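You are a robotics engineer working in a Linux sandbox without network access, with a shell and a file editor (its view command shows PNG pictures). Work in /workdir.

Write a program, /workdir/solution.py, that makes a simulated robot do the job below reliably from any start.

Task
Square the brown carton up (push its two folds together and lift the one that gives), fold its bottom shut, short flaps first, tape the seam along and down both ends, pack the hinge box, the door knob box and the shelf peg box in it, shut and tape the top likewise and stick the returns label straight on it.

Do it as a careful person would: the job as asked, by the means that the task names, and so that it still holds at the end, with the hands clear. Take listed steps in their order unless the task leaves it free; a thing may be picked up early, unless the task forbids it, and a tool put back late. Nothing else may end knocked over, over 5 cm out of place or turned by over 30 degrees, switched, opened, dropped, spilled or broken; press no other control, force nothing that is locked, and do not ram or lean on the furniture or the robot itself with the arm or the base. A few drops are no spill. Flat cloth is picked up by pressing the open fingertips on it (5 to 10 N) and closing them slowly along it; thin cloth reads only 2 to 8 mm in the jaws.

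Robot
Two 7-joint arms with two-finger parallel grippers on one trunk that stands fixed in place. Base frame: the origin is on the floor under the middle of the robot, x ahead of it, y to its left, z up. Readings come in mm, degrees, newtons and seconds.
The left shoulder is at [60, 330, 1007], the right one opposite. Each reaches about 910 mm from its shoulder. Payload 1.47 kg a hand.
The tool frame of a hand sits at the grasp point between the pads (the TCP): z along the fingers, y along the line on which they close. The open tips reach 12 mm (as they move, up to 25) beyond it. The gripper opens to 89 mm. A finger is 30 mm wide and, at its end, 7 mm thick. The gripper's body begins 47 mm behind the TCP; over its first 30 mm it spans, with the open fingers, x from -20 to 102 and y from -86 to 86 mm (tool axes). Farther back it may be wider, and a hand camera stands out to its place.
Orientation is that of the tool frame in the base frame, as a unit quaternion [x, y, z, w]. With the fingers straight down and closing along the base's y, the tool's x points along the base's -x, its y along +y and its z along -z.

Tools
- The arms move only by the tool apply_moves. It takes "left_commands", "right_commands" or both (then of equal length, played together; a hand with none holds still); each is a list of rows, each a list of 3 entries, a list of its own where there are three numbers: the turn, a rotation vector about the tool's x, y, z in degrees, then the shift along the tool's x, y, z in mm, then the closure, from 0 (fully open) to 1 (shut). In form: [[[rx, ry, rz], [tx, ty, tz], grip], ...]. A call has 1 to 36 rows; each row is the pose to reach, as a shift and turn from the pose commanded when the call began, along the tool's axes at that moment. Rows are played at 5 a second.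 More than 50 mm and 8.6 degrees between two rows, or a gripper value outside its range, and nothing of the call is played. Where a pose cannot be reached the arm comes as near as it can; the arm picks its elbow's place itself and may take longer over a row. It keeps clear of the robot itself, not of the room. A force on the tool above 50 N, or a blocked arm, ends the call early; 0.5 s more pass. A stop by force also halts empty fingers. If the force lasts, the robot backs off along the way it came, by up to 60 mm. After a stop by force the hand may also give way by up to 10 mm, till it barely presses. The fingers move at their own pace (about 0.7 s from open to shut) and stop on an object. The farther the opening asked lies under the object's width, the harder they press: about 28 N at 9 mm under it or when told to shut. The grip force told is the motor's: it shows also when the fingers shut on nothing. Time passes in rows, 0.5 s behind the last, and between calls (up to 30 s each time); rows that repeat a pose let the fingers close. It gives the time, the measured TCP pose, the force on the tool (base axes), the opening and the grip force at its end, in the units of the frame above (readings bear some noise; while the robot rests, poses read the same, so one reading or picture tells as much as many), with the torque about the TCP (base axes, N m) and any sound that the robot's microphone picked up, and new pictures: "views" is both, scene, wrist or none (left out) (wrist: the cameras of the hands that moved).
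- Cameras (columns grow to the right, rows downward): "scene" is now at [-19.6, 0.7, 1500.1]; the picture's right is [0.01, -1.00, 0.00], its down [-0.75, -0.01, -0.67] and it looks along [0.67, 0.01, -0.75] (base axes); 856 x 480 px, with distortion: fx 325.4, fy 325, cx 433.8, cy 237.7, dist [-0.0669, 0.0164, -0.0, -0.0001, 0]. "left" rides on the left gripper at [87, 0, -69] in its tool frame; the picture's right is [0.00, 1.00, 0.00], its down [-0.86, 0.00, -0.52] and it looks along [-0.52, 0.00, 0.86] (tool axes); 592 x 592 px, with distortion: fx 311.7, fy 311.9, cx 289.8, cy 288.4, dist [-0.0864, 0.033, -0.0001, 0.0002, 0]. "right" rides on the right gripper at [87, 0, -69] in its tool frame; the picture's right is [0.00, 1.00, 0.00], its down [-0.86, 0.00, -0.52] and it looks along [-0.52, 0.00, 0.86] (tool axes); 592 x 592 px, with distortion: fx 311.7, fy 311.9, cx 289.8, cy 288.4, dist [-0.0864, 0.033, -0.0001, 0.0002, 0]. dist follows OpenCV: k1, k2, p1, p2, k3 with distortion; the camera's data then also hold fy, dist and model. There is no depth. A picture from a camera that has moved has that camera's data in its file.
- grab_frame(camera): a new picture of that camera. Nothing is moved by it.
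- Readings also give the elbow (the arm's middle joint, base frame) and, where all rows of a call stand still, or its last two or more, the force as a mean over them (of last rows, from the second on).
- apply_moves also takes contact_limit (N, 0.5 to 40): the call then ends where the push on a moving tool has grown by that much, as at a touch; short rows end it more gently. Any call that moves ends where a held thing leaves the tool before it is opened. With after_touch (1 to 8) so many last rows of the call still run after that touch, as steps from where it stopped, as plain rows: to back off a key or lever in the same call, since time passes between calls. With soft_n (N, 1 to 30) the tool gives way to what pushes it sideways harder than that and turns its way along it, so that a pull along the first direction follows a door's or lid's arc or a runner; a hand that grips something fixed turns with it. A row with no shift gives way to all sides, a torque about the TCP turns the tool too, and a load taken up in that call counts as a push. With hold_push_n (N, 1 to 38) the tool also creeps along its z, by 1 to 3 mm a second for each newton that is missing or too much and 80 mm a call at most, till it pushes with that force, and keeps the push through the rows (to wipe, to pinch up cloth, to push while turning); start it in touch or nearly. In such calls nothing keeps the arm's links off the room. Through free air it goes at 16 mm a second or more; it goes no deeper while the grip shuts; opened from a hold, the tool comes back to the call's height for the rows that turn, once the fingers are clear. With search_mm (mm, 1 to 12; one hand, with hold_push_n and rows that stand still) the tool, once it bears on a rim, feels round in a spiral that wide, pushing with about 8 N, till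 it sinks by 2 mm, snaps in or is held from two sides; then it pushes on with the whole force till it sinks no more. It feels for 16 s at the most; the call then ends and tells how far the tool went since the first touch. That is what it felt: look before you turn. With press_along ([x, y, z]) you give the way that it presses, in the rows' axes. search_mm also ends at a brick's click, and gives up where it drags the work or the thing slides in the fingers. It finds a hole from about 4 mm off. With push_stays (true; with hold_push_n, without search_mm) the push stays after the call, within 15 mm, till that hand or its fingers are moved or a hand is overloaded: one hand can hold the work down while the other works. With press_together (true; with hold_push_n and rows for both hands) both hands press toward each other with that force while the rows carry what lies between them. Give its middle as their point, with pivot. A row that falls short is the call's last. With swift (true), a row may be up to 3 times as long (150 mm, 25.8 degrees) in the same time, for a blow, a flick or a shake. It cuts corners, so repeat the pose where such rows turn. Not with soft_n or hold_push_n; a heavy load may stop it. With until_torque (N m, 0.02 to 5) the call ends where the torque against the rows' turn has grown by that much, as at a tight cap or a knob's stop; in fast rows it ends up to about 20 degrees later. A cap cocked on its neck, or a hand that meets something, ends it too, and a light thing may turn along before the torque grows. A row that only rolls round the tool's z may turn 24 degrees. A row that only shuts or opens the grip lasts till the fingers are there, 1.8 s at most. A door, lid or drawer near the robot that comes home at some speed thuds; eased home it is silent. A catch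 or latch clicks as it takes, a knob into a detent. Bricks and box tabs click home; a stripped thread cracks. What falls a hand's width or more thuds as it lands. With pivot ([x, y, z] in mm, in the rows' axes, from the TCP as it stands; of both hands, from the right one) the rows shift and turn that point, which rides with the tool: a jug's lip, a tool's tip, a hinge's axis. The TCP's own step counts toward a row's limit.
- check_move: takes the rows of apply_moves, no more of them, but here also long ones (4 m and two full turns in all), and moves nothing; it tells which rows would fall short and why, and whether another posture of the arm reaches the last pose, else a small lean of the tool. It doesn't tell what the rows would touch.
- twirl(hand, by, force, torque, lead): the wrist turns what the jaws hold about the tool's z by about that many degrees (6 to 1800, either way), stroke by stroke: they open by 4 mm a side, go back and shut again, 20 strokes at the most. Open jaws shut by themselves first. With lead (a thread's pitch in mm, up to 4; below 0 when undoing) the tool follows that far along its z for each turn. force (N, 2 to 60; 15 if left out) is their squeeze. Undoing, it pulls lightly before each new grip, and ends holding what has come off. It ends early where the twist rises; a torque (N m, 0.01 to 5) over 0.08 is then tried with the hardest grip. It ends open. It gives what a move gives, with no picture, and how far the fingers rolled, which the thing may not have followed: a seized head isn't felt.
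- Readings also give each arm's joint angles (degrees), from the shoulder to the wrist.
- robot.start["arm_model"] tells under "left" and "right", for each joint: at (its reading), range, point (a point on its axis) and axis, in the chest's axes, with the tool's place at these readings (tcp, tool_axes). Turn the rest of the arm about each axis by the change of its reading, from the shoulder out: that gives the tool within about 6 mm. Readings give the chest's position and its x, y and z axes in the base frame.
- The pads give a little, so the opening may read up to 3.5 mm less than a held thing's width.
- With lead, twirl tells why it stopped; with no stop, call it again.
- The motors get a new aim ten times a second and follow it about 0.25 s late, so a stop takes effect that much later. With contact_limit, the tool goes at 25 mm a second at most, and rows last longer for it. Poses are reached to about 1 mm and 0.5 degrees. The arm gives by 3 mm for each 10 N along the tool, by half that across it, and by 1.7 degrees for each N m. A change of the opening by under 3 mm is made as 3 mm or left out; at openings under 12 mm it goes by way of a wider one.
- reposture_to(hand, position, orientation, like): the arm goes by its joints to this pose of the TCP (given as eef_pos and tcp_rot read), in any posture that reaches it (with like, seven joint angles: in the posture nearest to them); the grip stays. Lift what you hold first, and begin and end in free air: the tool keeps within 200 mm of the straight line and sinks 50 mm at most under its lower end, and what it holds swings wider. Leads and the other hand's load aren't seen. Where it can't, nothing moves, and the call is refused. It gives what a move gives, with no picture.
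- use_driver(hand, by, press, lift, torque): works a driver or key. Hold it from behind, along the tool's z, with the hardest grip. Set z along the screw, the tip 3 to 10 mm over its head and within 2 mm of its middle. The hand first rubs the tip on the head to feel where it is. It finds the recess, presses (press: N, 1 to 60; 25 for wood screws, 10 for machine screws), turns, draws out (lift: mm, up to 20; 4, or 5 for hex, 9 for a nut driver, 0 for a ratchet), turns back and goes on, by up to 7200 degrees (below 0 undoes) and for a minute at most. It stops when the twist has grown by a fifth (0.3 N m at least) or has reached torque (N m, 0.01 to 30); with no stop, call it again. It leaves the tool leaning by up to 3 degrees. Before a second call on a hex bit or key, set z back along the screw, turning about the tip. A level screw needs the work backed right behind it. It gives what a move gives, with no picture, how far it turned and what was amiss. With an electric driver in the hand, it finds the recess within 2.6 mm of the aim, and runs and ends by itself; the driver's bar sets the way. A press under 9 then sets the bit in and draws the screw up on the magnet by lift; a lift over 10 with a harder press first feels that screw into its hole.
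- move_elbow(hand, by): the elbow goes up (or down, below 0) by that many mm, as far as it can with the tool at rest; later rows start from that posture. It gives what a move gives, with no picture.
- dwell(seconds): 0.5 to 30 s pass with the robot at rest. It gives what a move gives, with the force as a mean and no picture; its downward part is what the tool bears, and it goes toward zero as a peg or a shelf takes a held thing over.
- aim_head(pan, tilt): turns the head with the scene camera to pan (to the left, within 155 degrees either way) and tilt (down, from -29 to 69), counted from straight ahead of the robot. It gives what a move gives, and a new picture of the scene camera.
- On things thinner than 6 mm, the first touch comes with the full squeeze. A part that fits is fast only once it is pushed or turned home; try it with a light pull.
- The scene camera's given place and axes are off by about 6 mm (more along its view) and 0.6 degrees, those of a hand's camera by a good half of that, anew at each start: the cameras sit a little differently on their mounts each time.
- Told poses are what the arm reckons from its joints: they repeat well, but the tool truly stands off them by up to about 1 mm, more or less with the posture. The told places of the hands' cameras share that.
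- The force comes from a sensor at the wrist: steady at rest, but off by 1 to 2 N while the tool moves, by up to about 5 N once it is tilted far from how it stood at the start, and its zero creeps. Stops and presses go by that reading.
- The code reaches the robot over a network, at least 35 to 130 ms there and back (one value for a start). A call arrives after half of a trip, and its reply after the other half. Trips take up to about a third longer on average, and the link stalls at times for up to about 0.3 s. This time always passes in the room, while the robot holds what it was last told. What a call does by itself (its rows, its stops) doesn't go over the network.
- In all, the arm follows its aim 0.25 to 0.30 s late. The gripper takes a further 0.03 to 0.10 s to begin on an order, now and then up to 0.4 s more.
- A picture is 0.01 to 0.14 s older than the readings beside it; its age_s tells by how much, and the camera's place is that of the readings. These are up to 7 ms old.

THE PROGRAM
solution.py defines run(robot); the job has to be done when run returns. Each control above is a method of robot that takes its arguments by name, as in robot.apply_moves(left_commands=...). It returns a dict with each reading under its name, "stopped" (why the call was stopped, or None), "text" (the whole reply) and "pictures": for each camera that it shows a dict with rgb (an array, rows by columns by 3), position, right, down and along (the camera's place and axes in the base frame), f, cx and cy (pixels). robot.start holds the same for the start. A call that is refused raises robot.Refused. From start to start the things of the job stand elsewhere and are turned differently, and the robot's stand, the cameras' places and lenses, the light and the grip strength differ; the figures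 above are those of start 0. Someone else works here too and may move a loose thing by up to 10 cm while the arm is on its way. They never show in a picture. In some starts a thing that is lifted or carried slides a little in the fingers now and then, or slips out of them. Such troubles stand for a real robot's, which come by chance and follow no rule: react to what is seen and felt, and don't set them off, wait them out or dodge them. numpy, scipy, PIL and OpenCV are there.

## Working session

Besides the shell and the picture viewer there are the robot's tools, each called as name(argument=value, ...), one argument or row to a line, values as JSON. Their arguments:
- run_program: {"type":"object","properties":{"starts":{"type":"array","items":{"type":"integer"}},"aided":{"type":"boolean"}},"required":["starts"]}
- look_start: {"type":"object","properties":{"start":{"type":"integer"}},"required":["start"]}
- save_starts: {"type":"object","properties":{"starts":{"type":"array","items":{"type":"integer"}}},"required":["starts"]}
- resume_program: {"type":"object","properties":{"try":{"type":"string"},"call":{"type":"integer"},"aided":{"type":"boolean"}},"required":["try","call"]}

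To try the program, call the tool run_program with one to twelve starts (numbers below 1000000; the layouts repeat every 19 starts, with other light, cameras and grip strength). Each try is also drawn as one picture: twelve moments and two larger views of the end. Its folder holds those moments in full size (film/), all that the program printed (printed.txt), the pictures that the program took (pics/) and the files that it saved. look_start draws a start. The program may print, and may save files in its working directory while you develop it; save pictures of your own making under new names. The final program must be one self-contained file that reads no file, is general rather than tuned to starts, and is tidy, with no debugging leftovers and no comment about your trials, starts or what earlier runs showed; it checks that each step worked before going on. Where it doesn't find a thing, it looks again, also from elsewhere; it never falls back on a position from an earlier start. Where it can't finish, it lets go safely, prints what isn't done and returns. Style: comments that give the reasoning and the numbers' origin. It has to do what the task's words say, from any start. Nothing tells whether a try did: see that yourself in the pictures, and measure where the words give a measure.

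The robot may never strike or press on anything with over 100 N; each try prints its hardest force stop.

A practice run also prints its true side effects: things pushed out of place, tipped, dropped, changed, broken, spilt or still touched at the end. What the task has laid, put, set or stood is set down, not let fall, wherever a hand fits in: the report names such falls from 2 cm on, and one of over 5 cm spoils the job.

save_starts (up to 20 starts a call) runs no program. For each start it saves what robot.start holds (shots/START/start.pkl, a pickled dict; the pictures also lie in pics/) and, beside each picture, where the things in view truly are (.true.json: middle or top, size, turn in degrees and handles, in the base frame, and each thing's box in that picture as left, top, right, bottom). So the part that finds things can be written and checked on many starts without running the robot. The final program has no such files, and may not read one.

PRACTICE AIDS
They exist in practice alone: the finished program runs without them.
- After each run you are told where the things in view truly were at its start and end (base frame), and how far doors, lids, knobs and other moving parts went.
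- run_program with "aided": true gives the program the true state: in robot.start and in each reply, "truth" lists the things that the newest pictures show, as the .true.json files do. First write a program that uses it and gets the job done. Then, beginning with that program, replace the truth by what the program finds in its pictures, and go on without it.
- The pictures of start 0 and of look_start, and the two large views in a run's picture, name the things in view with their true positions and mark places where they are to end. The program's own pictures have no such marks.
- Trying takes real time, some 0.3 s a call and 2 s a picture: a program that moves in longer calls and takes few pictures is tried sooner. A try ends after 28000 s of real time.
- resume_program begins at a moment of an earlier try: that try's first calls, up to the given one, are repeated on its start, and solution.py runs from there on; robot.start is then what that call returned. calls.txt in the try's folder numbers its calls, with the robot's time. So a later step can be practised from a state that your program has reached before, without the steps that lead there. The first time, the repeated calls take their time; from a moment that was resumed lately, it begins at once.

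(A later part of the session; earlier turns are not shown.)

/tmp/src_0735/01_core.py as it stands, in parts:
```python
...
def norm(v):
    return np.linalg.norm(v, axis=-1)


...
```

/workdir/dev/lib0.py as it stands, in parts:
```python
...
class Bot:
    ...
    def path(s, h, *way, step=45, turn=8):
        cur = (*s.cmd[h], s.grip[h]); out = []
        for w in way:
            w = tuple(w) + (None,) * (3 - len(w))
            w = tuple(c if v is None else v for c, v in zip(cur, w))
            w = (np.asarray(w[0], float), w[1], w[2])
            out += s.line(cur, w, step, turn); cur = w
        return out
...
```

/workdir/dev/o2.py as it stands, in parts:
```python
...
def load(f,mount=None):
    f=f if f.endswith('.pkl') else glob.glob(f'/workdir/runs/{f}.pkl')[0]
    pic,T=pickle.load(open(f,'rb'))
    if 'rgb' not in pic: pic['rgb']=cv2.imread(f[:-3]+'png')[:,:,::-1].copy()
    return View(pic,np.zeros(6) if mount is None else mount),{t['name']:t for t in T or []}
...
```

View /workdir/runs/084_start105/film.png

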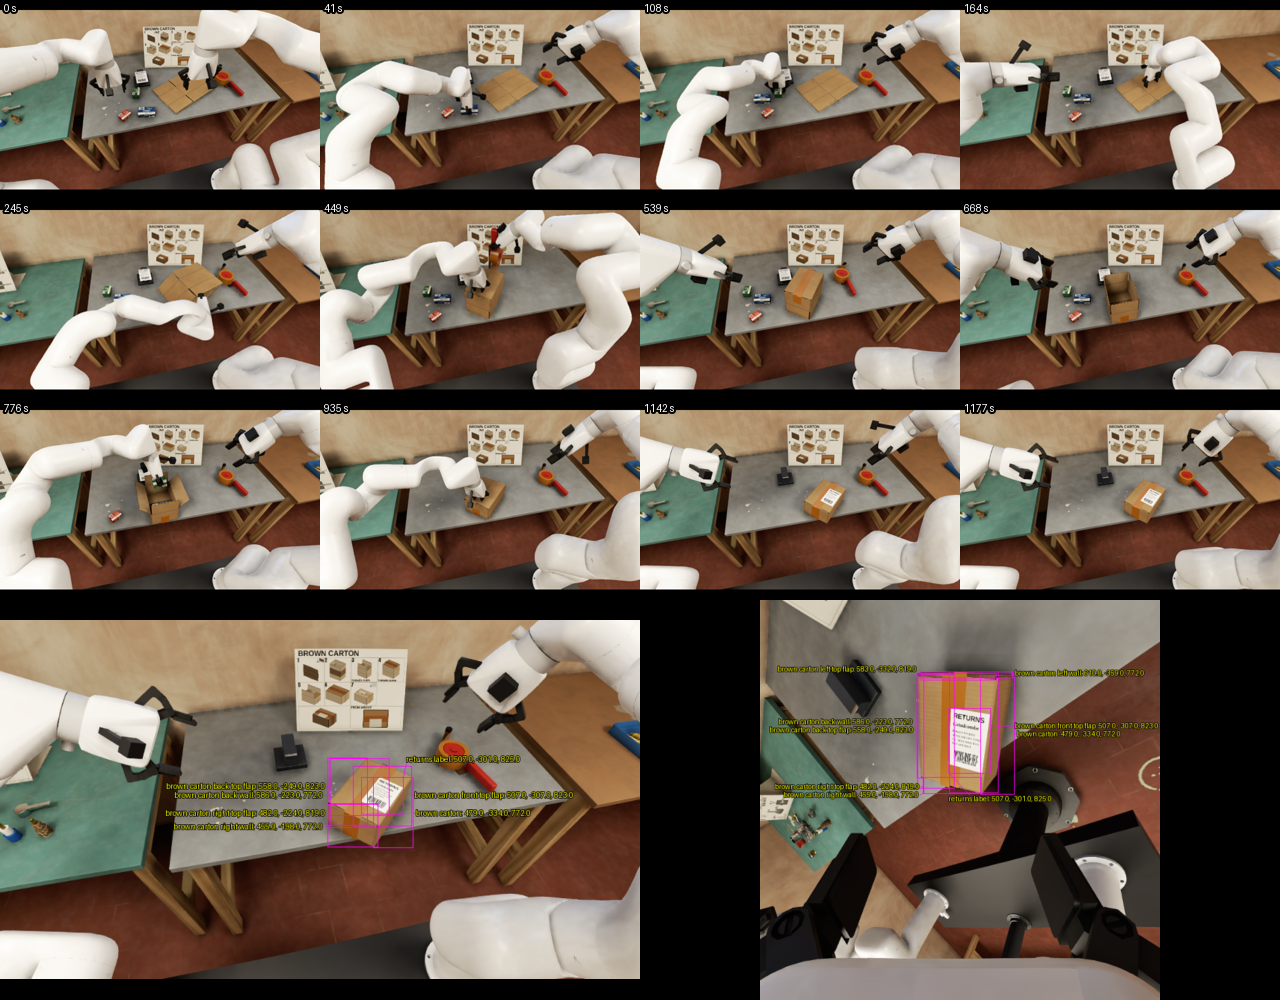

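```bash
cd /workdir; sed -n 335,395p runs/084_start105/calls.txt | cut -c1-170; python3 - <<'E'
import json,glob
for f in sorted(glob.glob('/workdir/runs/084_start105/pics/*_right.json')):
    d=json.load(open(f)); print(f[-14:-5],[round(x) for x in d['position']],[round(x,2) for x in d['along']])
E
```

```text
335 586.9 s grab_frame
336 587.0 s grab_frame
337 587.1 s grab_frame
338 588.2 s apply_moves
339 591.8 s apply_moves
340 593.5 s apply_moves
341 593.6 s grab_frame
342 594.8 s apply_moves
343 597.2 s apply_moves
344 602.6 s apply_moves
345 602.7 s grab_frame
346 605.3 s apply_moves
347 605.3 s grab_frame
348 610.6 s apply_moves
349 611.8 s apply_moves
350 614.2 s apply_moves
351 617.2 s apply_moves
352 618.1 s apply_moves
353 621.8 s apply_moves
354 622.8 s apply_moves
355 624.6 s apply_moves
356 627.3 s apply_moves
357 629.1 s reposture_to
358 630.5 s reposture_to
359 634.5 s apply_moves
360 640.4 s apply_moves
361 645.0 s apply_moves
362 652.9 s apply_moves
363 658.3 s apply_moves
364 660.1 s apply_moves
365 661.2 s apply_moves
366 663.8 s apply_moves
367 665.8 s apply_moves
368 667.5 s apply_moves
369 667.6 s grab_frame
370 667.7 s grab_frame
371 667.8 s grab_frame
372 669.6 s apply_moves
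373 673.6 s apply_moves
374 678.9 s apply_moves
375 683.8 s apply_moves
376 684.6 s apply_moves
377 686.4 s apply_moves
378 688.7 s apply_moves
379 691.3 s apply_moves
380 691.3 s grab_frame
381 691.4 s grab_frame
382 691.5 s grab_frame
383 693.3 s apply_moves
384 697.4 s apply_moves
385 701.8 s apply_moves
386 706.6 s apply_moves
387 707.4 s apply_moves
388 709.0 s apply_moves
389 711.0 s apply_moves
390 712.8 s apply_moves
391 712.9 s grab_frame
392 713.0 s grab_frame
393 713.1 s grab_frame
394 714.2 s apply_moves
395 715.4 s apply_moves
000_right [294, -262, 1134] [0.52, -0.0, -0.85]
012_right [590, -379, 1189] [0.1, 0.0, -1.0]
015_right [567, -334, 1189] [0.07, 0.08, -0.99]
019_right [568, -425, 1190] [0.07, -0.08, -0.99]
072_right [589, -379, 1190] [0.1, -0.01, -0.99]
076_right [567, -333, 1190] [0.07, 0.07, -0.99]
079_right [568, -424, 1190] [0.07, -0.08, -0.99]
133_right [467, -472, 1226] [0.18, 0.38, -0.91]
149_right [479, -423, 1234] [0.06, 0.16, -0.99]
175_right [484, -433, 1234] [0.03, 0.24, -0.97]
196_right [484, -458, 1228] [-0.02, 0.52, -0.85]
210_right [406, -396, 1229] [0.41, 0.15, -0.9]
229_right [471, -423, 1237] [0.02, 0.3, -0.95]
250_right [483, -519, 1168] [-0.04, 0.82, -0.57]
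254_right [578, -170, 1197] [0.01, 0.0, -1.0]
268_right [383, -506, 1126] [0.53, 0.79, -0.32]
272_right [652, -280, 1188] [-0.0, 0.0, -1.0]
277_right [615, -679, 1030] [0.27, 0.05, -0.96]
279_right [616, -681, 916] [0.27, 0.05, -0.96]
288_right [623, -327, 1136] [0.66, 0.71, -0.24]
341_right [589, -380, 1190] [0.1, -0.0, -0.99]
344_right [567, -334, 1190] [0.07, 0.07, -0.99]
347_right [567, -425, 1191] [0.07, -0.08, -0.99]
364_right [589, -380, 1189] [0.1, 0.0, -0.99]
367_right [568, -333, 1190] [0.07, 0.08, -0.99]
370_right [568, -424, 1189] [0.07, -0.08, -0.99]
377_right [500, -493, 1197] [-0.13, 0.68, -0.72]
382_right [776, -294, 1030] [-0.27, 0.18, -0.95]
386_right [616, -678, 1029] [0.27, 0.06, -0.96]
388_right [614, -680, 916] [0.26, 0.05, -0.96]
413_right [431, -529, 1138] [0.25, 0.88, -0.4]
424_right [447, -530, 1133] [0.13, 0.92, -0.37]
435_right [439, -531, 1132] [0.17, 0.92, -0.36]
457_right [440, -531, 1134] [0.17, 0.92, -0.36]
482_right [440, -530, 1132] [0.17, 0.92, -0.36]
508_right [440, -530, 1132] [0.16, 0.92, -0.36]
531_right [475, -427, 1235] [0.01, 0.32, -0.95]
553_right [482, -518, 1168] [-0.03, 0.82, -0.57]
557_right [581, -171, 1123] [0.0, 0.0, -1.0]
574_right [380, -507, 1138] [0.51, 0.75, -0.42]
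578_right [649, -286, 1114] [0.0, -0.0, -1.0]
583_right [616, -682, 1032] [0.27, 0.06, -0.96]
585_right [615, -682, 915] [0.27, 0.05, -0.96]
593_right [592, -334, 1061] [0.74, 0.63, -0.24]
644_right [493, -440, 1232] [-0.08, 0.39, -0.92]
649_right [754, -324, 957] [-0.24, 0.22, -0.94]
659_right [466, -385, 1232] [0.09, -0.06, -0.99]
682_right [476, -394, 1233] [-0.04, 0.04, -1.0]
707_right [492, -502, 1190] [-0.13, 0.64, -0.76]
```

```bash
cd /workdir; cat src/07_job.py
```

```text
# ---------------------------------------------------------------- the job

SHUT = 95, 95, 90, 90       # the four flaps' folds
CARD = 1.5, 6               # what the jaws read on one flap


class Job:
    """The steps. Each starts from what it sees, so that it can be tried again, and checks its end."""

    def __init__(self, robot):
        self.robot, self.body = robot, Body(robot)
        self.mounts = {camera: np.zeros(6) for camera in (*HANDS, 'scene')}
        self.views, self.seen = [], None
        self.bench = self.gun = self.label = self.carton = None
        self.gun_home = self.gun_rest = None
        self.boxes, self.sites = {}, {}

    @property
    def rim(self):
        """The height of the standing carton's upper hinges."""
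        return self.carton.corners()[0][:, 2].max()

    # ------------------------------------------------------------ looking

    def look(self, *cameras):
        return [View(self.robot.grab_frame(camera=camera)['pictures'][camera], self.mounts[camera])
                for camera in cameras]

    def stand_back(self, target, *hands):
        """Takes the hands to their porches, open and pointing at a place, as their cameras then do."""
        self.body.travel({hand: [(PORCH[hand], frame(target - PORCH[hand], self.body.aim[hand][1][:, 0])
                                  @ turn(Y, 5), 0)] for hand in hands})

    def carton_views(self):
        """The carton from three sides; the pictures hold until it is handled."""
        if self.carton is not self.seen:
            self.stand_back(at_height(self.carton.place, BENCH + 90), *HANDS)
            self.views = self.look(LEFT, RIGHT, 'scene')
        return self.views

    def from_above(self, place, height):
        """A picture straight down, which shows a standing flap against the bench."""
        pose = camera_pose(at_height(place, height), place, self.body.outward(RIGHT, place))
        self.body.travel({RIGHT: [(*pose, 0)]})
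        return self.look(RIGHT)

    def see_carton(self, *rivals, views=None):
        """Fits the carton as expected or in a rival shape; if none fits well, all round about too."""
        views = self.views = views or self.carton_views()
        shapes = [self.carton, *rivals]
        found = best_fit([shape.moved(*shape.state) for shape in shapes], views, 24)
        if found.match < 0.45:
            found = best_fit([found] + [
                shape.moved(*(shape.place + 70 * heading(way))[:2], shape.yaw + twist)
                for shape in shapes for way in range(0, 360, 60) for twist in (-15, 15)], views, 40)
        require(found.match > 0.2, 'the carton is not seen')
        self.carton = self.seen = found
        return found

    def expect(self, *flaps):
        """Notes the folds that a move should have given the standing carton's flaps."""
        self.carton = self.carton.moved(*self.carton.state[:4], *flaps)

    def fixtures(self):
        return self.gun.put(GUN) + self.label.put(FEEDER)

    def locate(self, thing, views, taken, radius=np.inf):
        return best_fit([thing.moved(*thing.state), search(thing, views, self.bench, taken, radius)],
                        views, 10)

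    def find_again(self, thing, views, taken=()):
        """Someone may have moved it by 100 meanwhile. In the hand's shade a quarter of its outline shows."""
        found = self.locate(thing, views, taken, 140)
        require(found.match > 0.22, 'a thing is not seen where it lay, nor near by')
        return found

    def overviews(self):
        """Gives ever more pictures of the whole bench, from above and from the head."""
        views = []
        for ahead, aside in ((530, 0), (600, 110), (470, -80)):
            ways = {hand: [] for hand in HANDS}
            for hand, way in ways.items():
                for roll in (0, 50, -50):
                    place = vec(ahead, -115 + SIDE[hand] * (265 + aside), 1190) + 60 * heading(roll)
                    way.append((*camera_pose(place, place - UP + 0.1 * heading(roll), heading(roll)), 0))
            self.body.travel(ways)
            for poses in zip(*ways.values()):
                self.body.move({hand: [pose] for hand, pose in zip(HANDS, poses)})
                views += self.look(*HANDS)
            self.stand_back(vec(620, -150, BENCH), *HANDS)
            views += self.look('scene')
            yield views

    def locate_gun(self, views):
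        """After a fall it may lie on any side. Its handle alone looks alike on all of them."""
        gun = self.locate(tape_gun().moved(*self.gun.state[:3]), views, [])
        if gun.match > 0.6:
            return gun
        bar = Thing(lambda: [HANDLE + HANDLE_HEIGHT * UP], ['red'], (0, 0, 0), (15, 15, 8))
        handle = search(bar, views, self.bench, [])
        fallen = best_fit([fallen_gun(handle, twist, roll)
                           for twist in (0, 180) for roll in (0, 90, 180, 270)], views)
        return fallen if abs(fallen.state[3]) > 45 and fallen.match > gun.match else gun

    def take_stock(self):
        """Finds the loose things anew, after trouble that may have scattered them."""
        for views in self.overviews():
            gun, *boxes = things = [self.locate_gun(views)] + [
                self.locate(box, views, self.fixtures()) for box in self.boxes.values()]
            if gun.match > 0.3:
                self.gun = gun
            self.boxes.update({name: box for name, box in zip(self.boxes, boxes) if box.match > 0.25})
            if min(thing.match for thing in things) > 0.35:
                break

    def survey(self):
        """Finds everything from above, and fits the cameras' mounts by what they all see."""
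        self.robot.aim_head(pan=-12, tilt=50)
        mounts = [(self.mounts[hand], vec(2.5, 2.5, 2.5, 0.25, 0.25, 0.25)) for hand in HANDS]
        mounts.append((self.mounts['scene'], vec(4, 4, 7, 0.5, 0.5, 0.5)))
        for views in self.overviews():
            self.bench, taken, things = bench_top(views), [], []
            for thing in (tape_gun(), flat_carton(), label_sheet(FEEDER_TOP), *map(small_box, BOXES)):
                things.append(search(thing, views, self.bench, taken))
                taken += things[-1].corners() if taken else things[-1].put(GUN)
            fit(things, views, 12, mounts)
            if min(thing.match for thing in things) > 0.4:
                break
        require(min(thing.match for thing in things) > 0.3, 'not all things are seen')
        self.gun, flat, self.label, *boxes = things
        self.boxes = dict(zip(BOXES, boxes))
        self.label.state[2] = wrap(self.label.yaw, 180)     # its free end is towards the robot

        def slots(guess):       # the dark slots between the flaps of the upper two walls
            points = [guess.at(-s, t, BENCH + 10)
                      for s in range(29, 46, 2) for t in (-110, -90, -70, 70, 90, 110)]
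            return sum(view.shows('dark', points).sum() for view in views)

        self.carton = max(flat, flat.moved(*flat.place[:2], wrap(flat.yaw + 180)), key=slots)
        self.choose_sites()

    def choose_sites(self):
        """The wishes suit the arms best: folds to the left and right, seam towards the left arm."""
        def choose(site, wish, yaws):
            return site.choose(wish, yaws, self.fixtures(), self.bench, self.body.arms)

        self.sites = {'squaring': choose(squaring_site(), self.carton.state, range(-100, -49, 6)),
                      'shearing': choose(shearing_site(), (605, -170, -80), range(-90, -59, 10)),
                      'taping': choose(taping_site(), (605, -170, -35), range(-55, -34, 4)),
                      'packing': choose(packing_site(), (590, -130, 0), (0,))}

    # ------------------------------------------------------------ moves that several steps share

    def come_down(self, ways, height):
        """Brings the hands over their ways' starts and gently down to them."""
        self.body.travel({hand: [shifted(way[0], height * UP), *way] for hand, way in ways.items()})
        touched = self.body.move({hand: way[:1] for hand, way in ways.items()}, step=15, contact_limit=5)
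        require(not touched, 'the fingers met something on their way down')

    def rise(self, height, *hands):
        """Up, and a little towards the shoulders, since the reach shortens with the height."""
        self.body.shift({hand: height * (UP - 0.15 * self.body.outward(hand, self.body.aim[hand][0]))
                         for hand in hands}, step=30)

    def holds(self, widths, *hands):
        return all(widths[0] < self.body.width(hand) < widths[1] for hand in hands)

    def pinch(self, ways):
        """Takes upright flaps from above, at the starts of the ways."""
        self.come_down({hand: [(*way[0][:2], closure(40)), *way] for hand, way in ways.items()}, 55)
        self.body.grip(0, *ways)
        require(self.holds(CARD, *ways), 'the fingers missed a flap')

    def unpinch(self, *hands):
        self.body.grip(30, *hands)
        self.rise(70, *hands)

    def drag(self, hand, thing, goal, over, newtons):
        """Slides a thing to a goal under the fingertips, which start from a pose over it."""
        body = self.body
        self.come_down({hand: riding(over, thing, goal)}, 100)
        body.press(hand, newtons, body.force(hand))
        body.go(hand, *riding(body.aim[hand], thing, goal), step=10, swing=3)
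        self.rise(100, hand)

    def let_go(self):
        """After trouble: sets a box down, frees the fingers, rises and puts the gun back."""
        body, self.seen = self.body, None
        body.settle(*HANDS)
        if LEFT in body.load:
            body.shift({LEFT: (BENCH - body.aim[LEFT][0][2]) * UP}, step=5, contact_limit=2)
            del body.load[LEFT]
        for hand in HANDS:
            if hand not in body.load:
                body.grip(min(FULL_OPENING, body.width(hand) + 16), hand)
            with suppress(Shortfall):       # it may lie under the other arm
                self.rise(np.clip(1030 + 100 * (hand in body.load) - body.aim[hand][0][2], 0, 200), hand)
            if hand == LEFT and RIGHT in body.load:
                self.stand_back(at_height(self.carton.place, BENCH + 90), LEFT)
        if RIGHT in body.load:
            body.travel({RIGHT: [shifted(self.gun_rest, 200 * UP), self.gun_rest]})
            self.return_gun()

    # ------------------------------------------------------------ the small boxes

    def hindrances(self, name):
        others = [part for other, box in self.boxes.items() if other != name for part in box.corners()]
        return others + self.fixtures() + self.carton.corners()

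    def roomiest(self, name, poses):
        """The first of the poses that leaves the left hand 8 of room, else the best one."""
        poses = map(self.body.arms[LEFT].within_reach, poses)
        return max(poses, key=lambda pose: min(8, hand_room(pose, self.hindrances(name))))

    def grasp_for(self, name, side):
        return self.roomiest(name, [box_grasp(self.boxes[name], name, side, along)
                                    for along in (0, -7, 7, -14, 14)])

    def free_place(self, name, twists, needed=()):
        box = self.boxes[name]
        return parking_site().choose(box.state, box.yaw + vec(*twists), [*self.hindrances(name), *needed],
                                     self.bench, self.body.arms)

    def slide_free(self, name, site):
        """By its top, off the middle if that lies under the label's free end."""
        box, (_, length, width, height) = self.boxes[name], BOXES[name]
        sides = [turn(UP, roll) @ self.body.outward(LEFT, box.place)
                 for roll in (0, -40, 40, -80, 80, -120, 120)]
        spots = [box.at(s * length, t * width, BENCH + height + 20)
                 for s in (0, -0.35, 0.35) for t in (0, -0.4, 0.4)]
        over = self.roomiest(name, [fingertips(spot, leaning(side, 6, side), 16 * (spot is spots[0]))
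                                    for spot in spots for side in sides])
        self.drag(LEFT, box, site, over, 4)
        self.boxes[name] = box.moved(*site.state)

    def reach_for_box(self, name, onward):
        """Brings the fingers down beside a box, such that the arm can follow onward(grasp).
        Gives the grasp, or None if the box had to be slid free first or has moved meanwhile."""
        body, box = self.body, self.boxes[name]
        grasps = [grasp for grasp in (self.grasp_for(name, box.along), self.grasp_for(name, -box.along))
                  if pitch_of(grasp[1]) > 3 and abs(body.roll(LEFT, grasp)) < 150]
        roomy = [grasp for grasp in grasps if hand_room(grasp, self.hindrances(name)) >= 0]
        way = body.easiest(LEFT, [[shifted(grasp, 170 * UP), grasp, shifted(grasp, 210 * UP), *onward(grasp)]
                                  for grasp in roomy or grasps])
        body.travel({LEFT: way})
        for height in (55, 0, None):
            self.boxes[name] = self.find_again(self.boxes[name], self.look(LEFT), self.fixtures())
            grasp = self.grasp_for(name, way[0][1][:, 0])
            if height is None or not is_at(self.boxes[name], box, 20, 12):
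                break
            site = box if roomy else self.free_place(name, [0])
            if not is_at(site, box, 15, 12):
                self.slide_free(name, site)
                return None
            body.go(LEFT, shifted(grasp, max(height, 22) * UP), step=25)
            body.go(LEFT, shifted(grasp, height * UP), step=15, contact_limit=4)
        if norm(body.pose(LEFT)[0] - grasp[0]) < 8:
            return grasp
        self.rise(np.clip(900 - body.aim[LEFT][0][2], 0, 150), LEFT)
        return None

    def take_box(self, name, onward):
        """Lifts a box. Gives a function for the tool's pose that has it stand at a place."""
        body = self.body
        grasp = next(filter(None, (self.reach_for_box(name, onward) for _ in range(4))), None)
        require(grasp, 'the fingers found no way down beside it')
        for width in BOXES[name][2:]:       # after a fall it may lie on its side
            body.grip(width - 6, LEFT)      # light enough for a card box
            if self.holds((width - 4, width + 3), LEFT):
                body.load[LEFT] = body.width(LEFT)
                break
        require(LEFT in body.load, 'it is not between the fingers')
        place, R = body.pose(LEFT)
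        side, pitch = unit(np.cross(UP, R[:, 1])), pitch_of(R)
        foot = leaning(side, pitch, side).T @ (at_height(self.boxes[name].place, BENCH) - place) * (1, 0, 1)
        away = unit(self.boxes[name].place - self.label.place)       # from under the label's free end
        body.go(LEFT, shifted(grasp[:2], 10 * UP), shifted(grasp[:2], 30 * UP + 15 * away), step=10)
        self.rise(180, LEFT)

        def setting(place, side, tilt=0):
            R = turn(side, tilt) @ leaning(side, pitch, side)
            return place - R @ foot, R

        return setting

    def set_box_down(self, pose):
        """From 22 over its place, more than it can have slid in the fingers, down to a touch."""
< truncated lines 290-604 >
...f.stand_back(at_height(carton.place, top - 40), RIGHT)
        views = self.look(RIGHT, 'scene') + self.from_above(carton.at(130, -30, 0), top + 290)
        carton = self.see_carton(views=views)
        require(min(carton.state[6:]) > 75, 'the long flaps are not down')

        work = sum(taping_ways(GUN_GRIP, carton, top), [])
        self.take_gun(work)
        body.press(LEFT, 12, unloaded)      # a touch of one hand takes the push out of both
        self.carry_gun(work[0])
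        body.settle(RIGHT)
        grip = self.see_grip()
        down, far_end, first_stretch, seam, near_end, tear_off, back = taping_ways(grip, carton, top)

        def roll(way, inward, newtons):
            """The tape sticks only where the roller presses, so it feels for each wall, and goes
            on from where it has found it."""
            body.press(RIGHT, newtons, weight, inward)
            felt = inward * (inward @ (body.aim[RIGHT][0] - way[0][0]))
            body.go(RIGHT, *[shifted(pose, felt) for pose in way], step=5)

        body.go(RIGHT, *down, step=15, swing=4)
        weight = body.force(RIGHT)
        roll(far_end, -carton.along, 7.5)       # a new strip takes from about 4 N on
        body.go(RIGHT, *first_stretch, step=4)
        # The tape now holds the flaps; the left hand makes way, and holds the carton against the roller.
        body.shift({LEFT: 70 * UP - 10 * carton.along + 20 * carton.across})
        R = frame(0.3 * carton.along - carton.across - 1.1 * UP, carton.along)
        self.come_down({LEFT: [fingertips(carton.at(-30, 58, top + 18), R)]}, 50)
        body.press(LEFT, 11, body.force(LEFT))
        body.go(RIGHT, *seam, step=6)
        for _ in range(6):      # it is still on the top if the carton has slid along
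            if body.force(RIGHT)[2] - weight[2] > 6:
                body.shift({RIGHT: -10 * carton.along}, step=5)
        weight = body.force(RIGHT)
        roll(near_end, carton.along, 6)
        with suppress(Shortfall):       # the robot keeps the hand clear of the left forearm
            body.go(RIGHT, *tear_off, step=10)
        body.shift({LEFT: 60 * UP - 25 * carton.along})
        self.stand_back(at_height(carton.place, top - 40), LEFT)
        body.go(RIGHT, *back, step=20)
        self.return_gun()
        self.seen = None
        fault = self.tape_fault()
        require(not fault, fault)

    def tape_fault(self):
        """Says what is amiss with the tape, if anything."""
        carton, top = self.see_carton(), self.rim + 2
        if min(carton.state[6:]) < 68:      # loose, they spring back to about 53
            return 'the flaps have sprung open'
        # from beyond the far end the camera, which is tilted towards the fingers, sees that wall
        pose = fingertips(carton.at(165, 0, top + 35), leaning(carton.along, 12, carton.along), FULL_OPENING)
        self.body.travel({RIGHT: [shifted(pose, 60 * UP), pose]})
        self.body.go(RIGHT, pose)
        views = self.views + self.look(RIGHT)
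        self.rise(70, RIGHT)
        strips = {'along the seam': (UP, [carton.at(s, 0, top) for s in range(-100, 101, 10)])}
        for end, side in (('near', -1), ('far', 1)):
            strips[f'down the {end} end'] = side * carton.along, [
                carton.at(side * 114, 0, top - z) for z in range(12, 37, 4)]

        def contrast(view, strip):      # 0.2 in the shade and 1 in the light, if it covers both flaps
            return np.min([np.mean([view.warmth(strip + side * t * carton.across)
                                    - view.warmth(strip + side * (t + 38) * carton.across)
                                    for t in (7, 10, 13)], axis=0) for side in (-1, 1)], axis=0)

        for where, (normal, strip) in strips.items():
            seen = [contrast(view, strip) > 0.08 for view in views
                    if unit(view.camera()[0] - strip[0]) @ normal > 0.2]
            if np.any(seen, axis=0).mean() < 0.85:
                return f'no tape is seen {where}'
        return None

    # ------------------------------------------------------------ the other way up

    def is_turned_over(self):
        """Its outline is the same either way up; the tape's leg on the near wall tells which."""
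        carton = self.see_carton(self.carton.moved(*self.sites['packing'].state))
        high, low = self.views[-1].warmth([carton.at(-114, 0, z) for z in (BOTTOM_RIM - 25, BENCH + 25)])
        rim, flaps = (TOP_RIM, (0, 0, 0, 0)) if low > high else (BOTTOM_RIM, SHUT)
        self.carton = self.seen = standing_carton(rim, carton.place, carton.yaw, carton.state[3], flaps)
        return low > high

    def turn_over(self):
        """Between the hands' open fingertips it is turned along x, lifted and rolled end over end."""
        if self.is_turned_over():
            return
        body, carton, site = self.body, self.carton, self.sites['packing']
        middle = at_height(carton.place, BENCH + 112)       # just over the lower flaps' hinges
        aloft = at_height(site.place, BENCH + 212)

        def turning(hand, yaw, gap=0):      # one fingertip, 51 from the middle, pushes it round
            shift = SIDE[hand] * (51 * (X - heading(yaw)) + (79 + gap) * heading(yaw + 90))
            return on_wall(middle + shift, hand, 45, half=0)

        ways = {hand: [turning(hand, carton.yaw, 25),
                       *[turning(hand, yaw) for yaw in np.linspace(carton.yaw, 0, 8)],
                       on_wall(middle, hand, 45), on_wall(middle + 100 * UP, hand, 45),
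                       *[on_wall(aloft, hand, raised) for raised in np.linspace(45, 0, 9)],
                       *[on_wall(aloft, hand, 0, turn(Y, roll) @ UP) for roll in range(6, 181, 6)],
                       *[on_wall(aloft, hand, raised, -UP) for raised in np.linspace(-5, -65, 11)],
                       on_wall(aloft - 125 * UP, hand, -65, -UP)] for hand in HANDS}
        self.come_down(ways, 130)
        body.move({hand: way[1:10] for hand, way in ways.items()}, step=6)
        body.move({hand: way[10:] for hand, way in ways.items()}, step=25)
        body.shift({hand: -22 * UP for hand in HANDS}, step=4)
        body.shift({hand: 20 * SIDE[hand] * Y for hand in HANDS}, step=7)
        self.rise(170, *HANDS)
        self.seen = None
        require(self.is_turned_over(), 'the carton has not turned over')

    def spread_long_flaps(self):
        """Bent out by 102 they stay at about 45, which leaves the gripper room. The light carton
        would follow the finger, so the other hand holds it back from inside, as low as it can."""
        for hand, other in (HANDS, HANDS[::-1]):
            carton = self.see_carton()
            folds, out = dict(zip(HANDS, carton.state[6:])), SIDE[hand] * carton.across
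            if folds[hand] < -35:
                continue
            hinge = carton.at(0, 0, self.rim + 2) + 77 * out
            way = [pushing(hinge + 55 * (UP * cos(fold) - out * sin(fold)),
                           -out * cos(fold) - UP * sin(fold), leaning(-out, 20, out))
                   for fold in np.r_[np.linspace(folds[hand] + 16, -102, 14), np.linspace(-90, -20, 7)]]
            height = -12 if folds[other] < -35 else 18      # on the wall, or low on its upright flap
            stop = pushing(hinge - 152 * out + height * UP, out, leaning(out, 6, -out))
            ways = {hand: way, other: [shifted(stop, 14 * out)] + [stop] * (len(way) - 1)}
            self.come_down(ways, 95)
            self.body.move(ways, step=15)
            self.body.shift({other: 10 * out})
            self.rise(120, *HANDS)
            self.expect(*carton.state[4:6], *{**folds, hand: -45}.values())
            self.see_carton(carton)
        require(max(self.carton.state[6:]) < -25, 'the flaps have not stayed apart')

    # ------------------------------------------------------------ the label

    def clear_the_feeder(self):
        """Draws the carton to the right along the bench, if it stands where the hand comes for the label."""
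        def least_draw(margin):
            room = room_round(self.label.put(LABEL_HAND) + self.gun.put(GUN))
            draws = np.arange(0, 200, 8)
            gaps = least(room, self.see_carton().corners()[:1], -np.outer(draws, Y))
            return draws[np.minimum(gaps, margin).argmax()]

        if not least_draw(4):
            return
        draw, carton = least_draw(16), self.carton
        # Both open fingers lie on the left wall, over the label's height, their edges 15 from their
        # middle. They are set 45 back, so that the line of their pull passes the carton's middle.
        touch = fingertips(carton.at(-45, 79 + 15, self.rim - 12), frame(-UP, carton.across), FULL_OPENING)
        way = [shifted(touch, gap * carton.across - drawn * Y)
               for gap, drawn in ((14, 0), (0, 0), (0, draw), (12, draw))]
        self.come_down({RIGHT: way}, 70)
        self.body.go(RIGHT, *way, step=6, contact_limit=20)
        self.rise(110, RIGHT)
        self.carton = carton.moved(*(carton.place - draw * Y)[:2], carton.yaw)
        require(not least_draw(0), 'the carton is still in the way')

    def stick_label(self):
        """Takes it by its free end, sets its far end down and lays it back along the seam."""
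        body, carton, top = self.body, self.see_carton(), self.rim + 2

        def over(along, height, side, opening=0):
            R = label_grip(carton.along, 45, side)
            return fingertips(carton.at(along, -34, top + height), R, opening)

        def grasp(side):
            return fingertips(self.label.at(-43, 0, FEEDER_TOP), label_grip(self.label.along, 25, side), 30)

        def laying(side):       # 97 from the fingertips to the far end, which stays where it first touches
            return ([over(0, height, side) for height in (150, 95, 78)]
                    + [over(57 - 97 * cos(slope), 97 * sin(slope), side) for slope in (40, 25, 12)])

        way = body.easiest(LEFT, [[shifted(grasp(side), -60 * self.label.along + 150 * UP), grasp(side),
                                   shifted(grasp(side), 180 * UP), *laying(side), over(-110, 80, side)]
                                  for side in (1, -1)])
        side = np.sign(way[0][1][:, 0] @ self.label.across)
        body.travel({LEFT: way})
        label = self.find_again(self.label, self.look(LEFT, 'scene'))
        require(is_at(label, self.label, 120, 181), 'the label is no longer on its feeder')
        self.label = label.moved(*label.place[:2], wrap(label.yaw, 180))
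        pose, ahead = grasp(side), self.label.along
        body.go(LEFT, shifted(pose, -60 * ahead + 15 * UP), step=25)
        touched = body.go(LEFT, shifted(pose, -25 * ahead), pose, step=8, contact_limit=4)
        require(not touched, 'the fingers met the feeder')
        body.grip(0, LEFT)
        require(self.holds((0.1, 4), LEFT), 'the label is not between the fingers')
        body.go(LEFT, *[shifted(pose[:2], along * ahead + height * UP)      # peels it off its liner
                        for along, height in ((0, 10), (8, 30), (25, 60), (30, 100), (0, 180))], step=10)
        body.go(LEFT, laying(side)[0], step=25)
        body.go(LEFT, *laying(side)[1:], step=6)
        body.go(LEFT, over(-40, 14, side, 14), step=3)
        body.grip(14, LEFT)
        body.go(LEFT, over(-70, 15, side, 14), step=3)
        body.go(LEFT, over(-110, 80, side, 14), step=10)
        self.seen = None
        self.see_label()

    def see_label(self):
        carton = self.see_carton()
        label = label_sheet(self.rim + 2).moved(*carton.at(0, -34, 0)[:2], carton.yaw)
        label = self.find_again(label, self.views, self.fixtures())
        require(is_at(label, carton, 60, 181), 'the label is not on the carton')
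        return label

    def press_label(self):
        body, label, carton, top = self.body, self.see_label(), self.carton, self.rim + 2
        along = label.along * np.sign(label.along @ carton.along)
        dabs = [fingertips(at_height(label.place, top + 14) + s * along, leaning(along, 8, along), 40)
                for s in (42, 14, -14, -42)]
        self.come_down({RIGHT: dabs}, 80)
        for dab in dabs:
            body.go(RIGHT, dab)
            body.shift({RIGHT: -24 * UP}, step=3, contact_limit=5)
            body.go(RIGHT, dab)
        self.rise(80, RIGHT)
        self.seen = None
        require(abs(wrap(self.see_label().yaw - self.carton.yaw, 180)) < 6, 'the label lies askew')

    def steps(self):
        def closing(end):
            return [(f'turning the carton to shut its {end}', self.bring_to_taping),
                    (f"folding the {end}'s short flaps", self.fold_short_flaps),
                    (f'shutting and taping the {end}', self.shut_and_tape)]

        # Two boxes lie side by side on the short flaps, 9 over the bench; the third lies on them.
        # They stay within 56 of the middle, since the top's short flaps swing in that far; so the
        # inner finger meets the first box's top when the second is within 10 of its place.
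        return [('finding the things', self.survey),
                ('clearing room for the carton', self.clear_the_way),
                ('squaring the carton up', self.square_up),
                ('standing it up', self.stand_up),
                ('setting its walls square', self.shear),
                *closing('bottom'),
                ('turning it over', self.turn_over),
                ('spreading its flaps', self.spread_long_flaps),
                ('packing the hinge box', lambda: self.pack('hinge box', -28, BENCH + 9)),
                ('packing the door knob box', lambda: self.pack('door knob box', 30.5, BENCH + 9)),
                ('packing the shelf peg box', lambda: self.pack('shelf peg box', 0, BENCH + 45)),
                *closing('top'),
                ('making room at the feeder', self.clear_the_feeder),
                ('sticking the label on', self.stick_label),
                ('pressing the label down', self.press_label)]


def attempt(robot, text, action):
    try:
        action()
        return True
    except (Trouble, robot.Refused) as trouble:
        print(f'Trouble in {text}: {trouble}')
        return False


def persist(robot, job, text, step):
    """Tries a step again after trouble, as long as the hands get free."""
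    for _ in range(8):
        if attempt(robot, text, step):
            return True
        risen = any(attempt(robot, 'letting go', job.let_go) for _ in range(3))
        if job.body.load:
            break
        if risen and job.sites:
            attempt(robot, 'looking round', job.take_stock)
    return False


def run(robot):
    job = Job(robot)
    steps = job.steps()
    for index, (text, step) in enumerate(steps):
        if not persist(robot, job, text, step):
            print('Not done:', '; '.join(text for text, _ in steps[index:]))
            return
    print('The carton is packed, taped and labelled.')
```

```bash
cd /workdir; cat > dev/verify.py <<'E'
import sys,json,glob,os,cv2,numpy as np
def load(d):
    out=[]
    for f in sorted(glob.glob(d+'/pics/*.json')):
        if f.endswith('.true.json'): continue
        j=json.load(open(f)); b=os.path.basename(f)[:-5]; n,c=b.split('_')
        out.append((int(n),c,j,f[:-5]+'.png'))
    return sorted(out,key=lambda t:t[0])
def proj(j,p):
    v=np.array(p,float)-j['position']; z=v@np.array(j['along'])
    return j['cx']+j['f']*(v@np.array(j['right']))/z, j['cy']+j['f']*(v@np.array(j['down']))/z, z
def crop(e,p,half_mm,size=260):
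    im=cv2.imread(e[3]); u,v,z=proj(e[2],p); h=int(e[2]['f']*half_mm/z)
    im=np.pad(im,((600,600),(600,600),(0,0))); u=int(u)+600; v=int(v)+600
    im=cv2.resize(im[v-h:v+h,u-h:u+h],(size,size),interpolation=cv2.INTER_CUBIC)
    t=os.path.basename(e[3])[:-4]
    cv2.putText(im,t,(4,14),0,0.45,(0,0,0),3);cv2.putText(im,t,(4,14),0,0.45,(0,255,255),1)
    return im
rows=[]
for d in sys.argv[2:]:
    P=load(d)
    far=[i for i,e in enumerate(P) if e[1]=='right' and e[2]['position'][0]>690 and e[2]['position'][1]>-430 and e[2]['along'][0]<-0.12 and e[2]['position'][2]<1060]
    print(d,[P[i][0] for i in far])
    b=[i for i in far if P[i][2]['position'][2]>1000][-1]; t=[i for i in far if P[i][2]['position'][2]<=1000][-1]
    row=[]
    for i,z in ((b,850),(t,790)):
        j=P[i][2]; a=np.array(j['along']); h=a.copy(); h[2]=0; h/=np.linalg.norm(h)
        c=np.array(j['position'])+h*(165+40); c[2]=z
        sc=[e for e in P[:i] if e[1]=='scene'][-1]
        row.append(crop(sc,c,170))
        c2=np.array(j['position'])+h*110; c2[2]=z+30
        row.append(crop(P[i],c2,120))
        if i==b:
            pk=[e for e in P[b:t] if e[1]=='left' and e[2]['along'][2]<-0.8 and abs(e[2]['position'][1]+130)<110 and e[2]['position'][2]<1150]
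            print('  pack',[e[0] for e in pk])
            row.append(crop(pk[-1],(590,-130,760),130))
    r=np.hstack(row); cv2.putText(r,d[-3:],(4,250),0,0.7,(0,0,255),2); rows.append(r)
cv2.imwrite('/workdir/v/'+sys.argv[1]+'.png',np.vstack(rows))
E
python3 dev/verify.py a runs/084_start10{1,2,3,5}; python3 dev/verify.py b runs/084_start1{07,08,09,10}; python3 dev/verify.py c runs/084_start1{12,14,17,18}
```

```text
runs/084_start101 [272, 529]
  pack [339, 348, 365, 374, 391, 400]
runs/084_start102 [275, 539]
  pack [330, 339, 373, 382, 398, 407]
runs/084_start103 [302, 555]
  pack [360, 369, 386, 395, 411, 420]
runs/084_start105 [382, 649]
  pack [456, 465, 481, 490, 507, 516]
runs/084_start107 [256, 532]
  pack [335, 344, 361, 370, 387, 396]
runs/084_start108 [274, 526]
  pack [333, 342, 359, 368, 385, 394]
runs/084_start109 [258, 513]
  pack [317, 326, 343, 352, 369, 378]
runs/084_start110 [304, 559]
  pack [362, 371, 388, 397, 416, 425]
runs/084_start112 [266, 521]
  pack [325, 334, 351, 360, 377, 386]
runs/084_start114 [258, 531]
  pack [334, 343, 360, 369, 385, 395]
runs/084_start117 [291, 522, 612]
  pack [354, 363, 380, 389, 406, 415]
runs/084_start118 [277, 532]
  pack [336, 345, 366, 375, 391, 401]
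```

View /workdir/v/a.png

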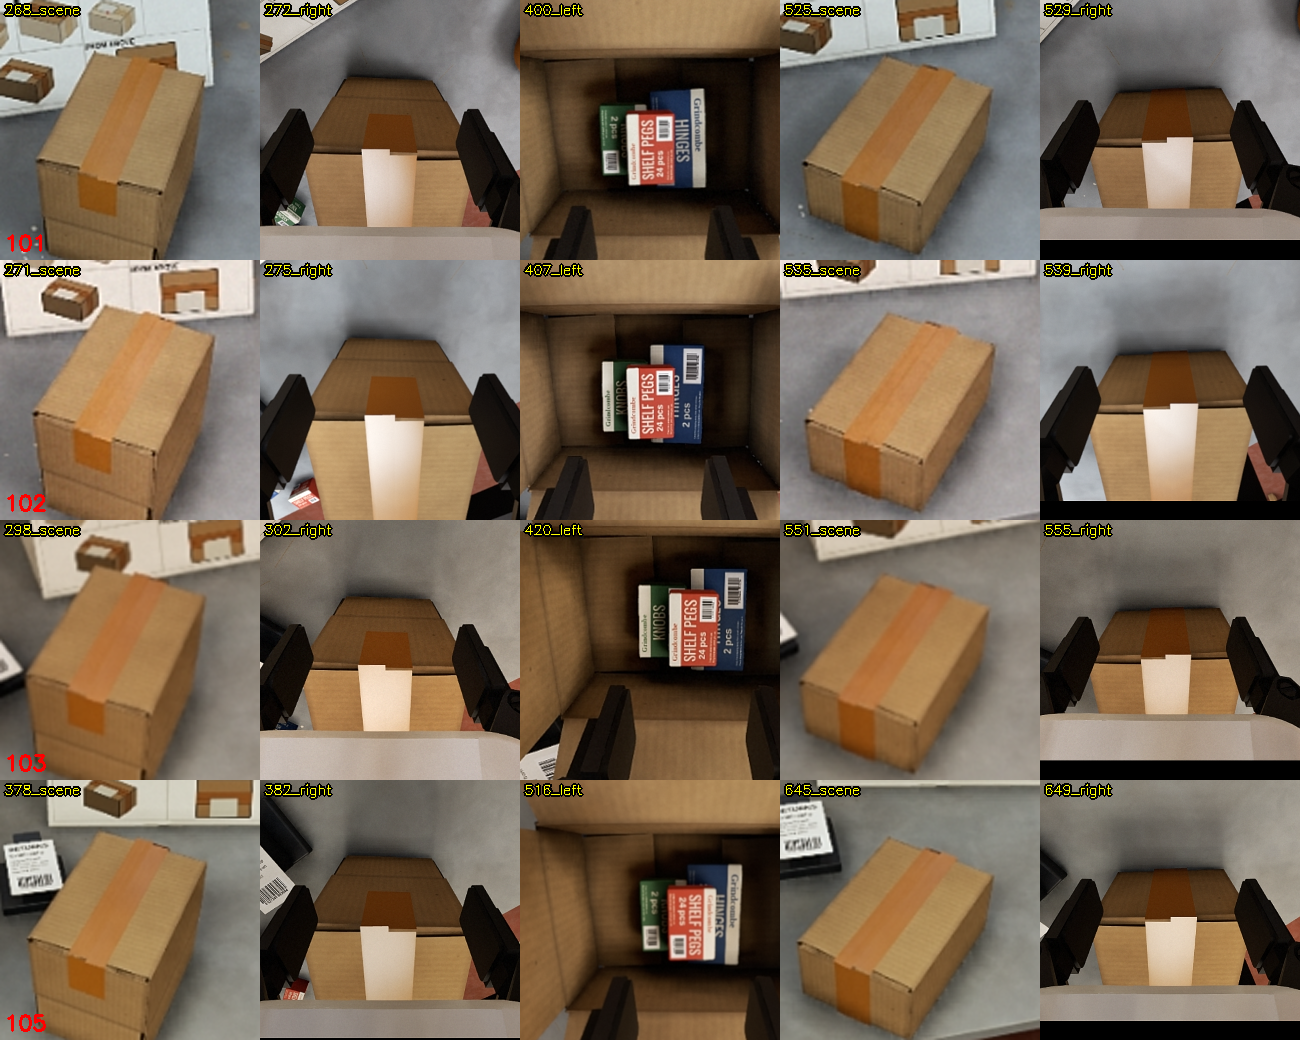

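View /workdir/v/b.png

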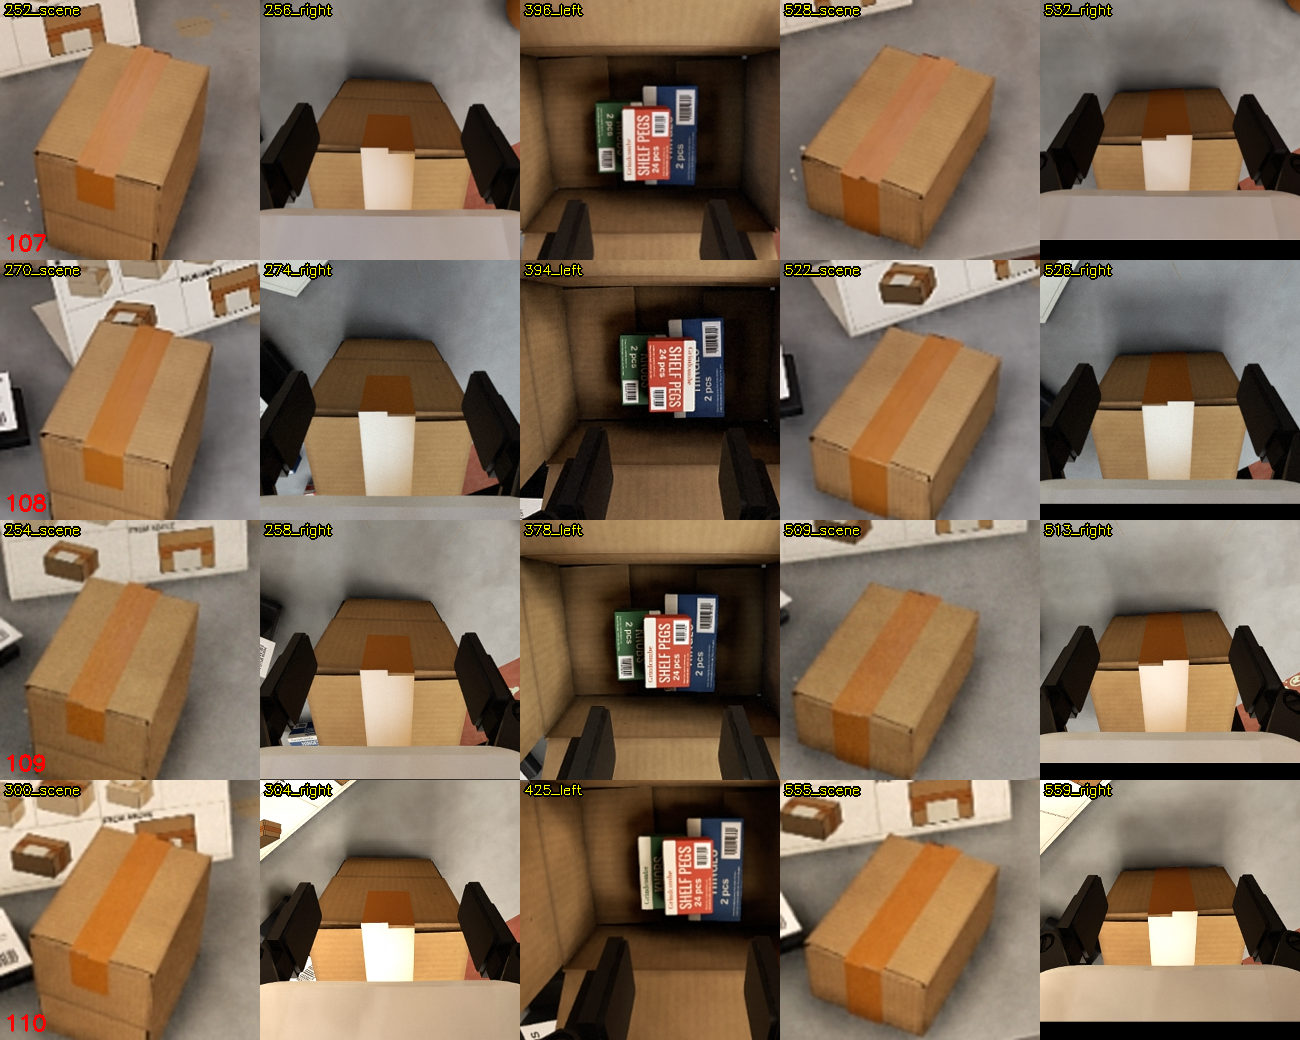

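View /workdir/v/c.png

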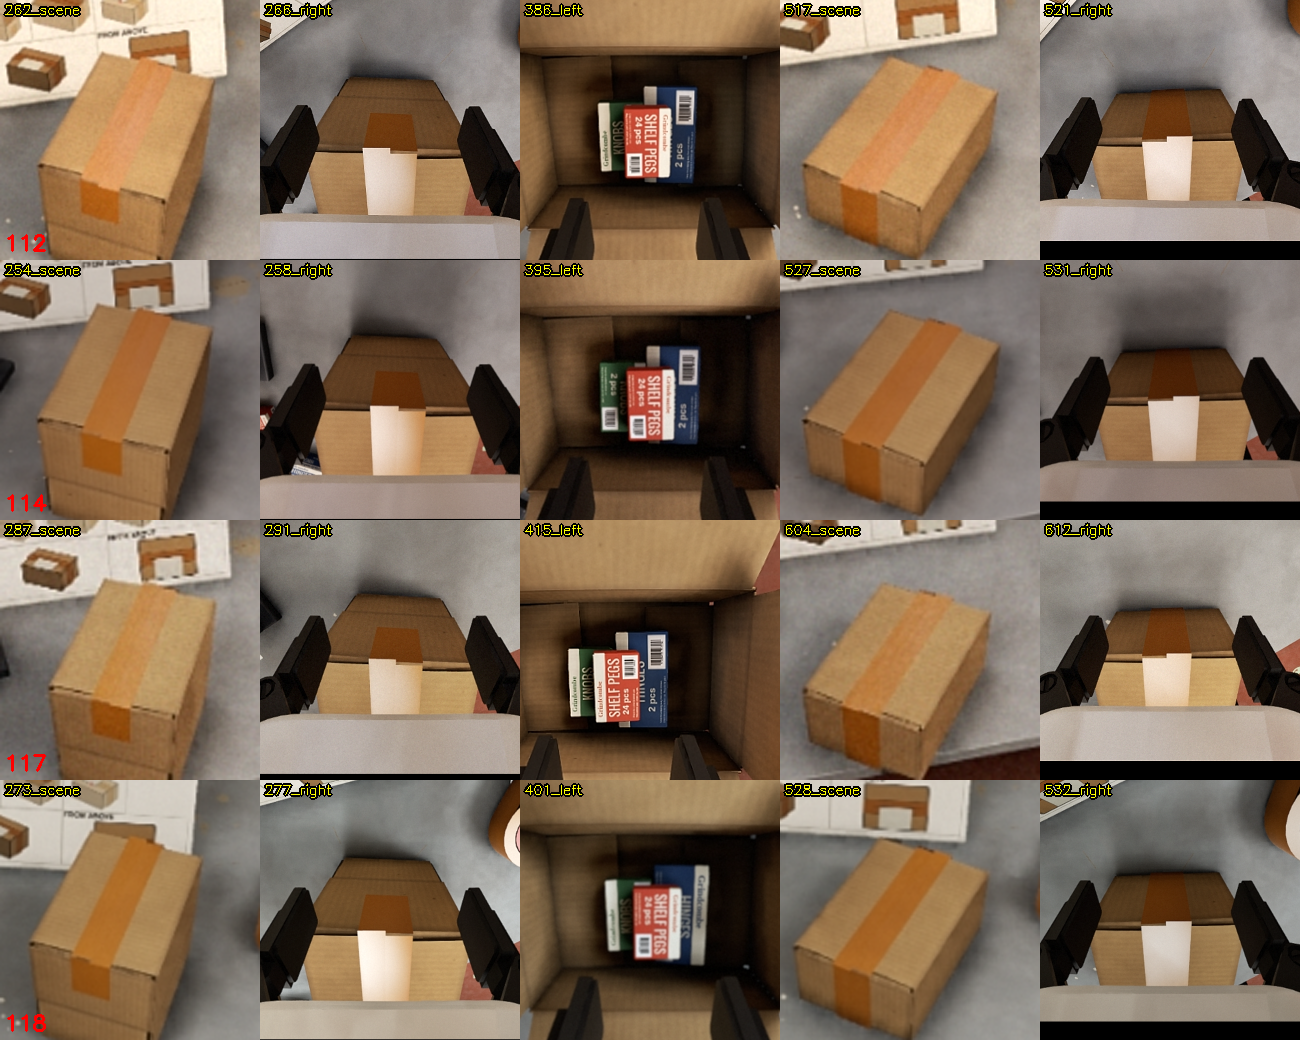

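```bash
cd /workdir; python3 - <<'E'
import glob,cv2,numpy as np
ims=[]
for d in sorted(glob.glob('runs/084_start*')):
    f=sorted(glob.glob(d+'/pics/*_scene.png'))[-1]
    im=cv2.imread(f)[20:340,220:720].copy()
    cv2.putText(im,d[-3:],(4,310),0,0.8,(0,255,255),2); ims.append(im)
cv2.imwrite('v/d.png',np.vstack([np.hstack(ims[k:k+3]) for k in range(0,12,3)]))
E
for d in runs/084_start*; do echo "$d: $(cat $d/printed.txt | tr '\n' '|')"; done
```

```text
runs/084_start101: The carton is packed, taped and labelled.|
runs/084_start102: The carton is packed, taped and labelled.|
runs/084_start103: Trouble in making room at the feeder: the carton is still in the way|The carton is packed, taped and labelled.|
runs/084_start105: Trouble in clearing room for the carton: the left hand lost what it carried|Trouble in shutting and taping the bottom: the right hand lost what it carried|The carton is packed, taped and labelled.|
runs/084_start107: The carton is packed, taped and labelled.|
runs/084_start108: The carton is packed, taped and labelled.|
runs/084_start109: The carton is packed, taped and labelled.|
runs/084_start110: Trouble in making room at the feeder: the carton is still in the way|The carton is packed, taped and labelled.|
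runs/084_start112: The carton is packed, taped and labelled.|
runs/084_start114: Trouble in shutting and taping the bottom: the right hand lost what it carried|The carton is packed, taped and labelled.|
runs/084_start117: Trouble in shutting and taping the top: the gun sits askew in the fingers|The carton is packed, taped and labelled.|
runs/084_start118: The carton is packed, taped and labelled.|
```

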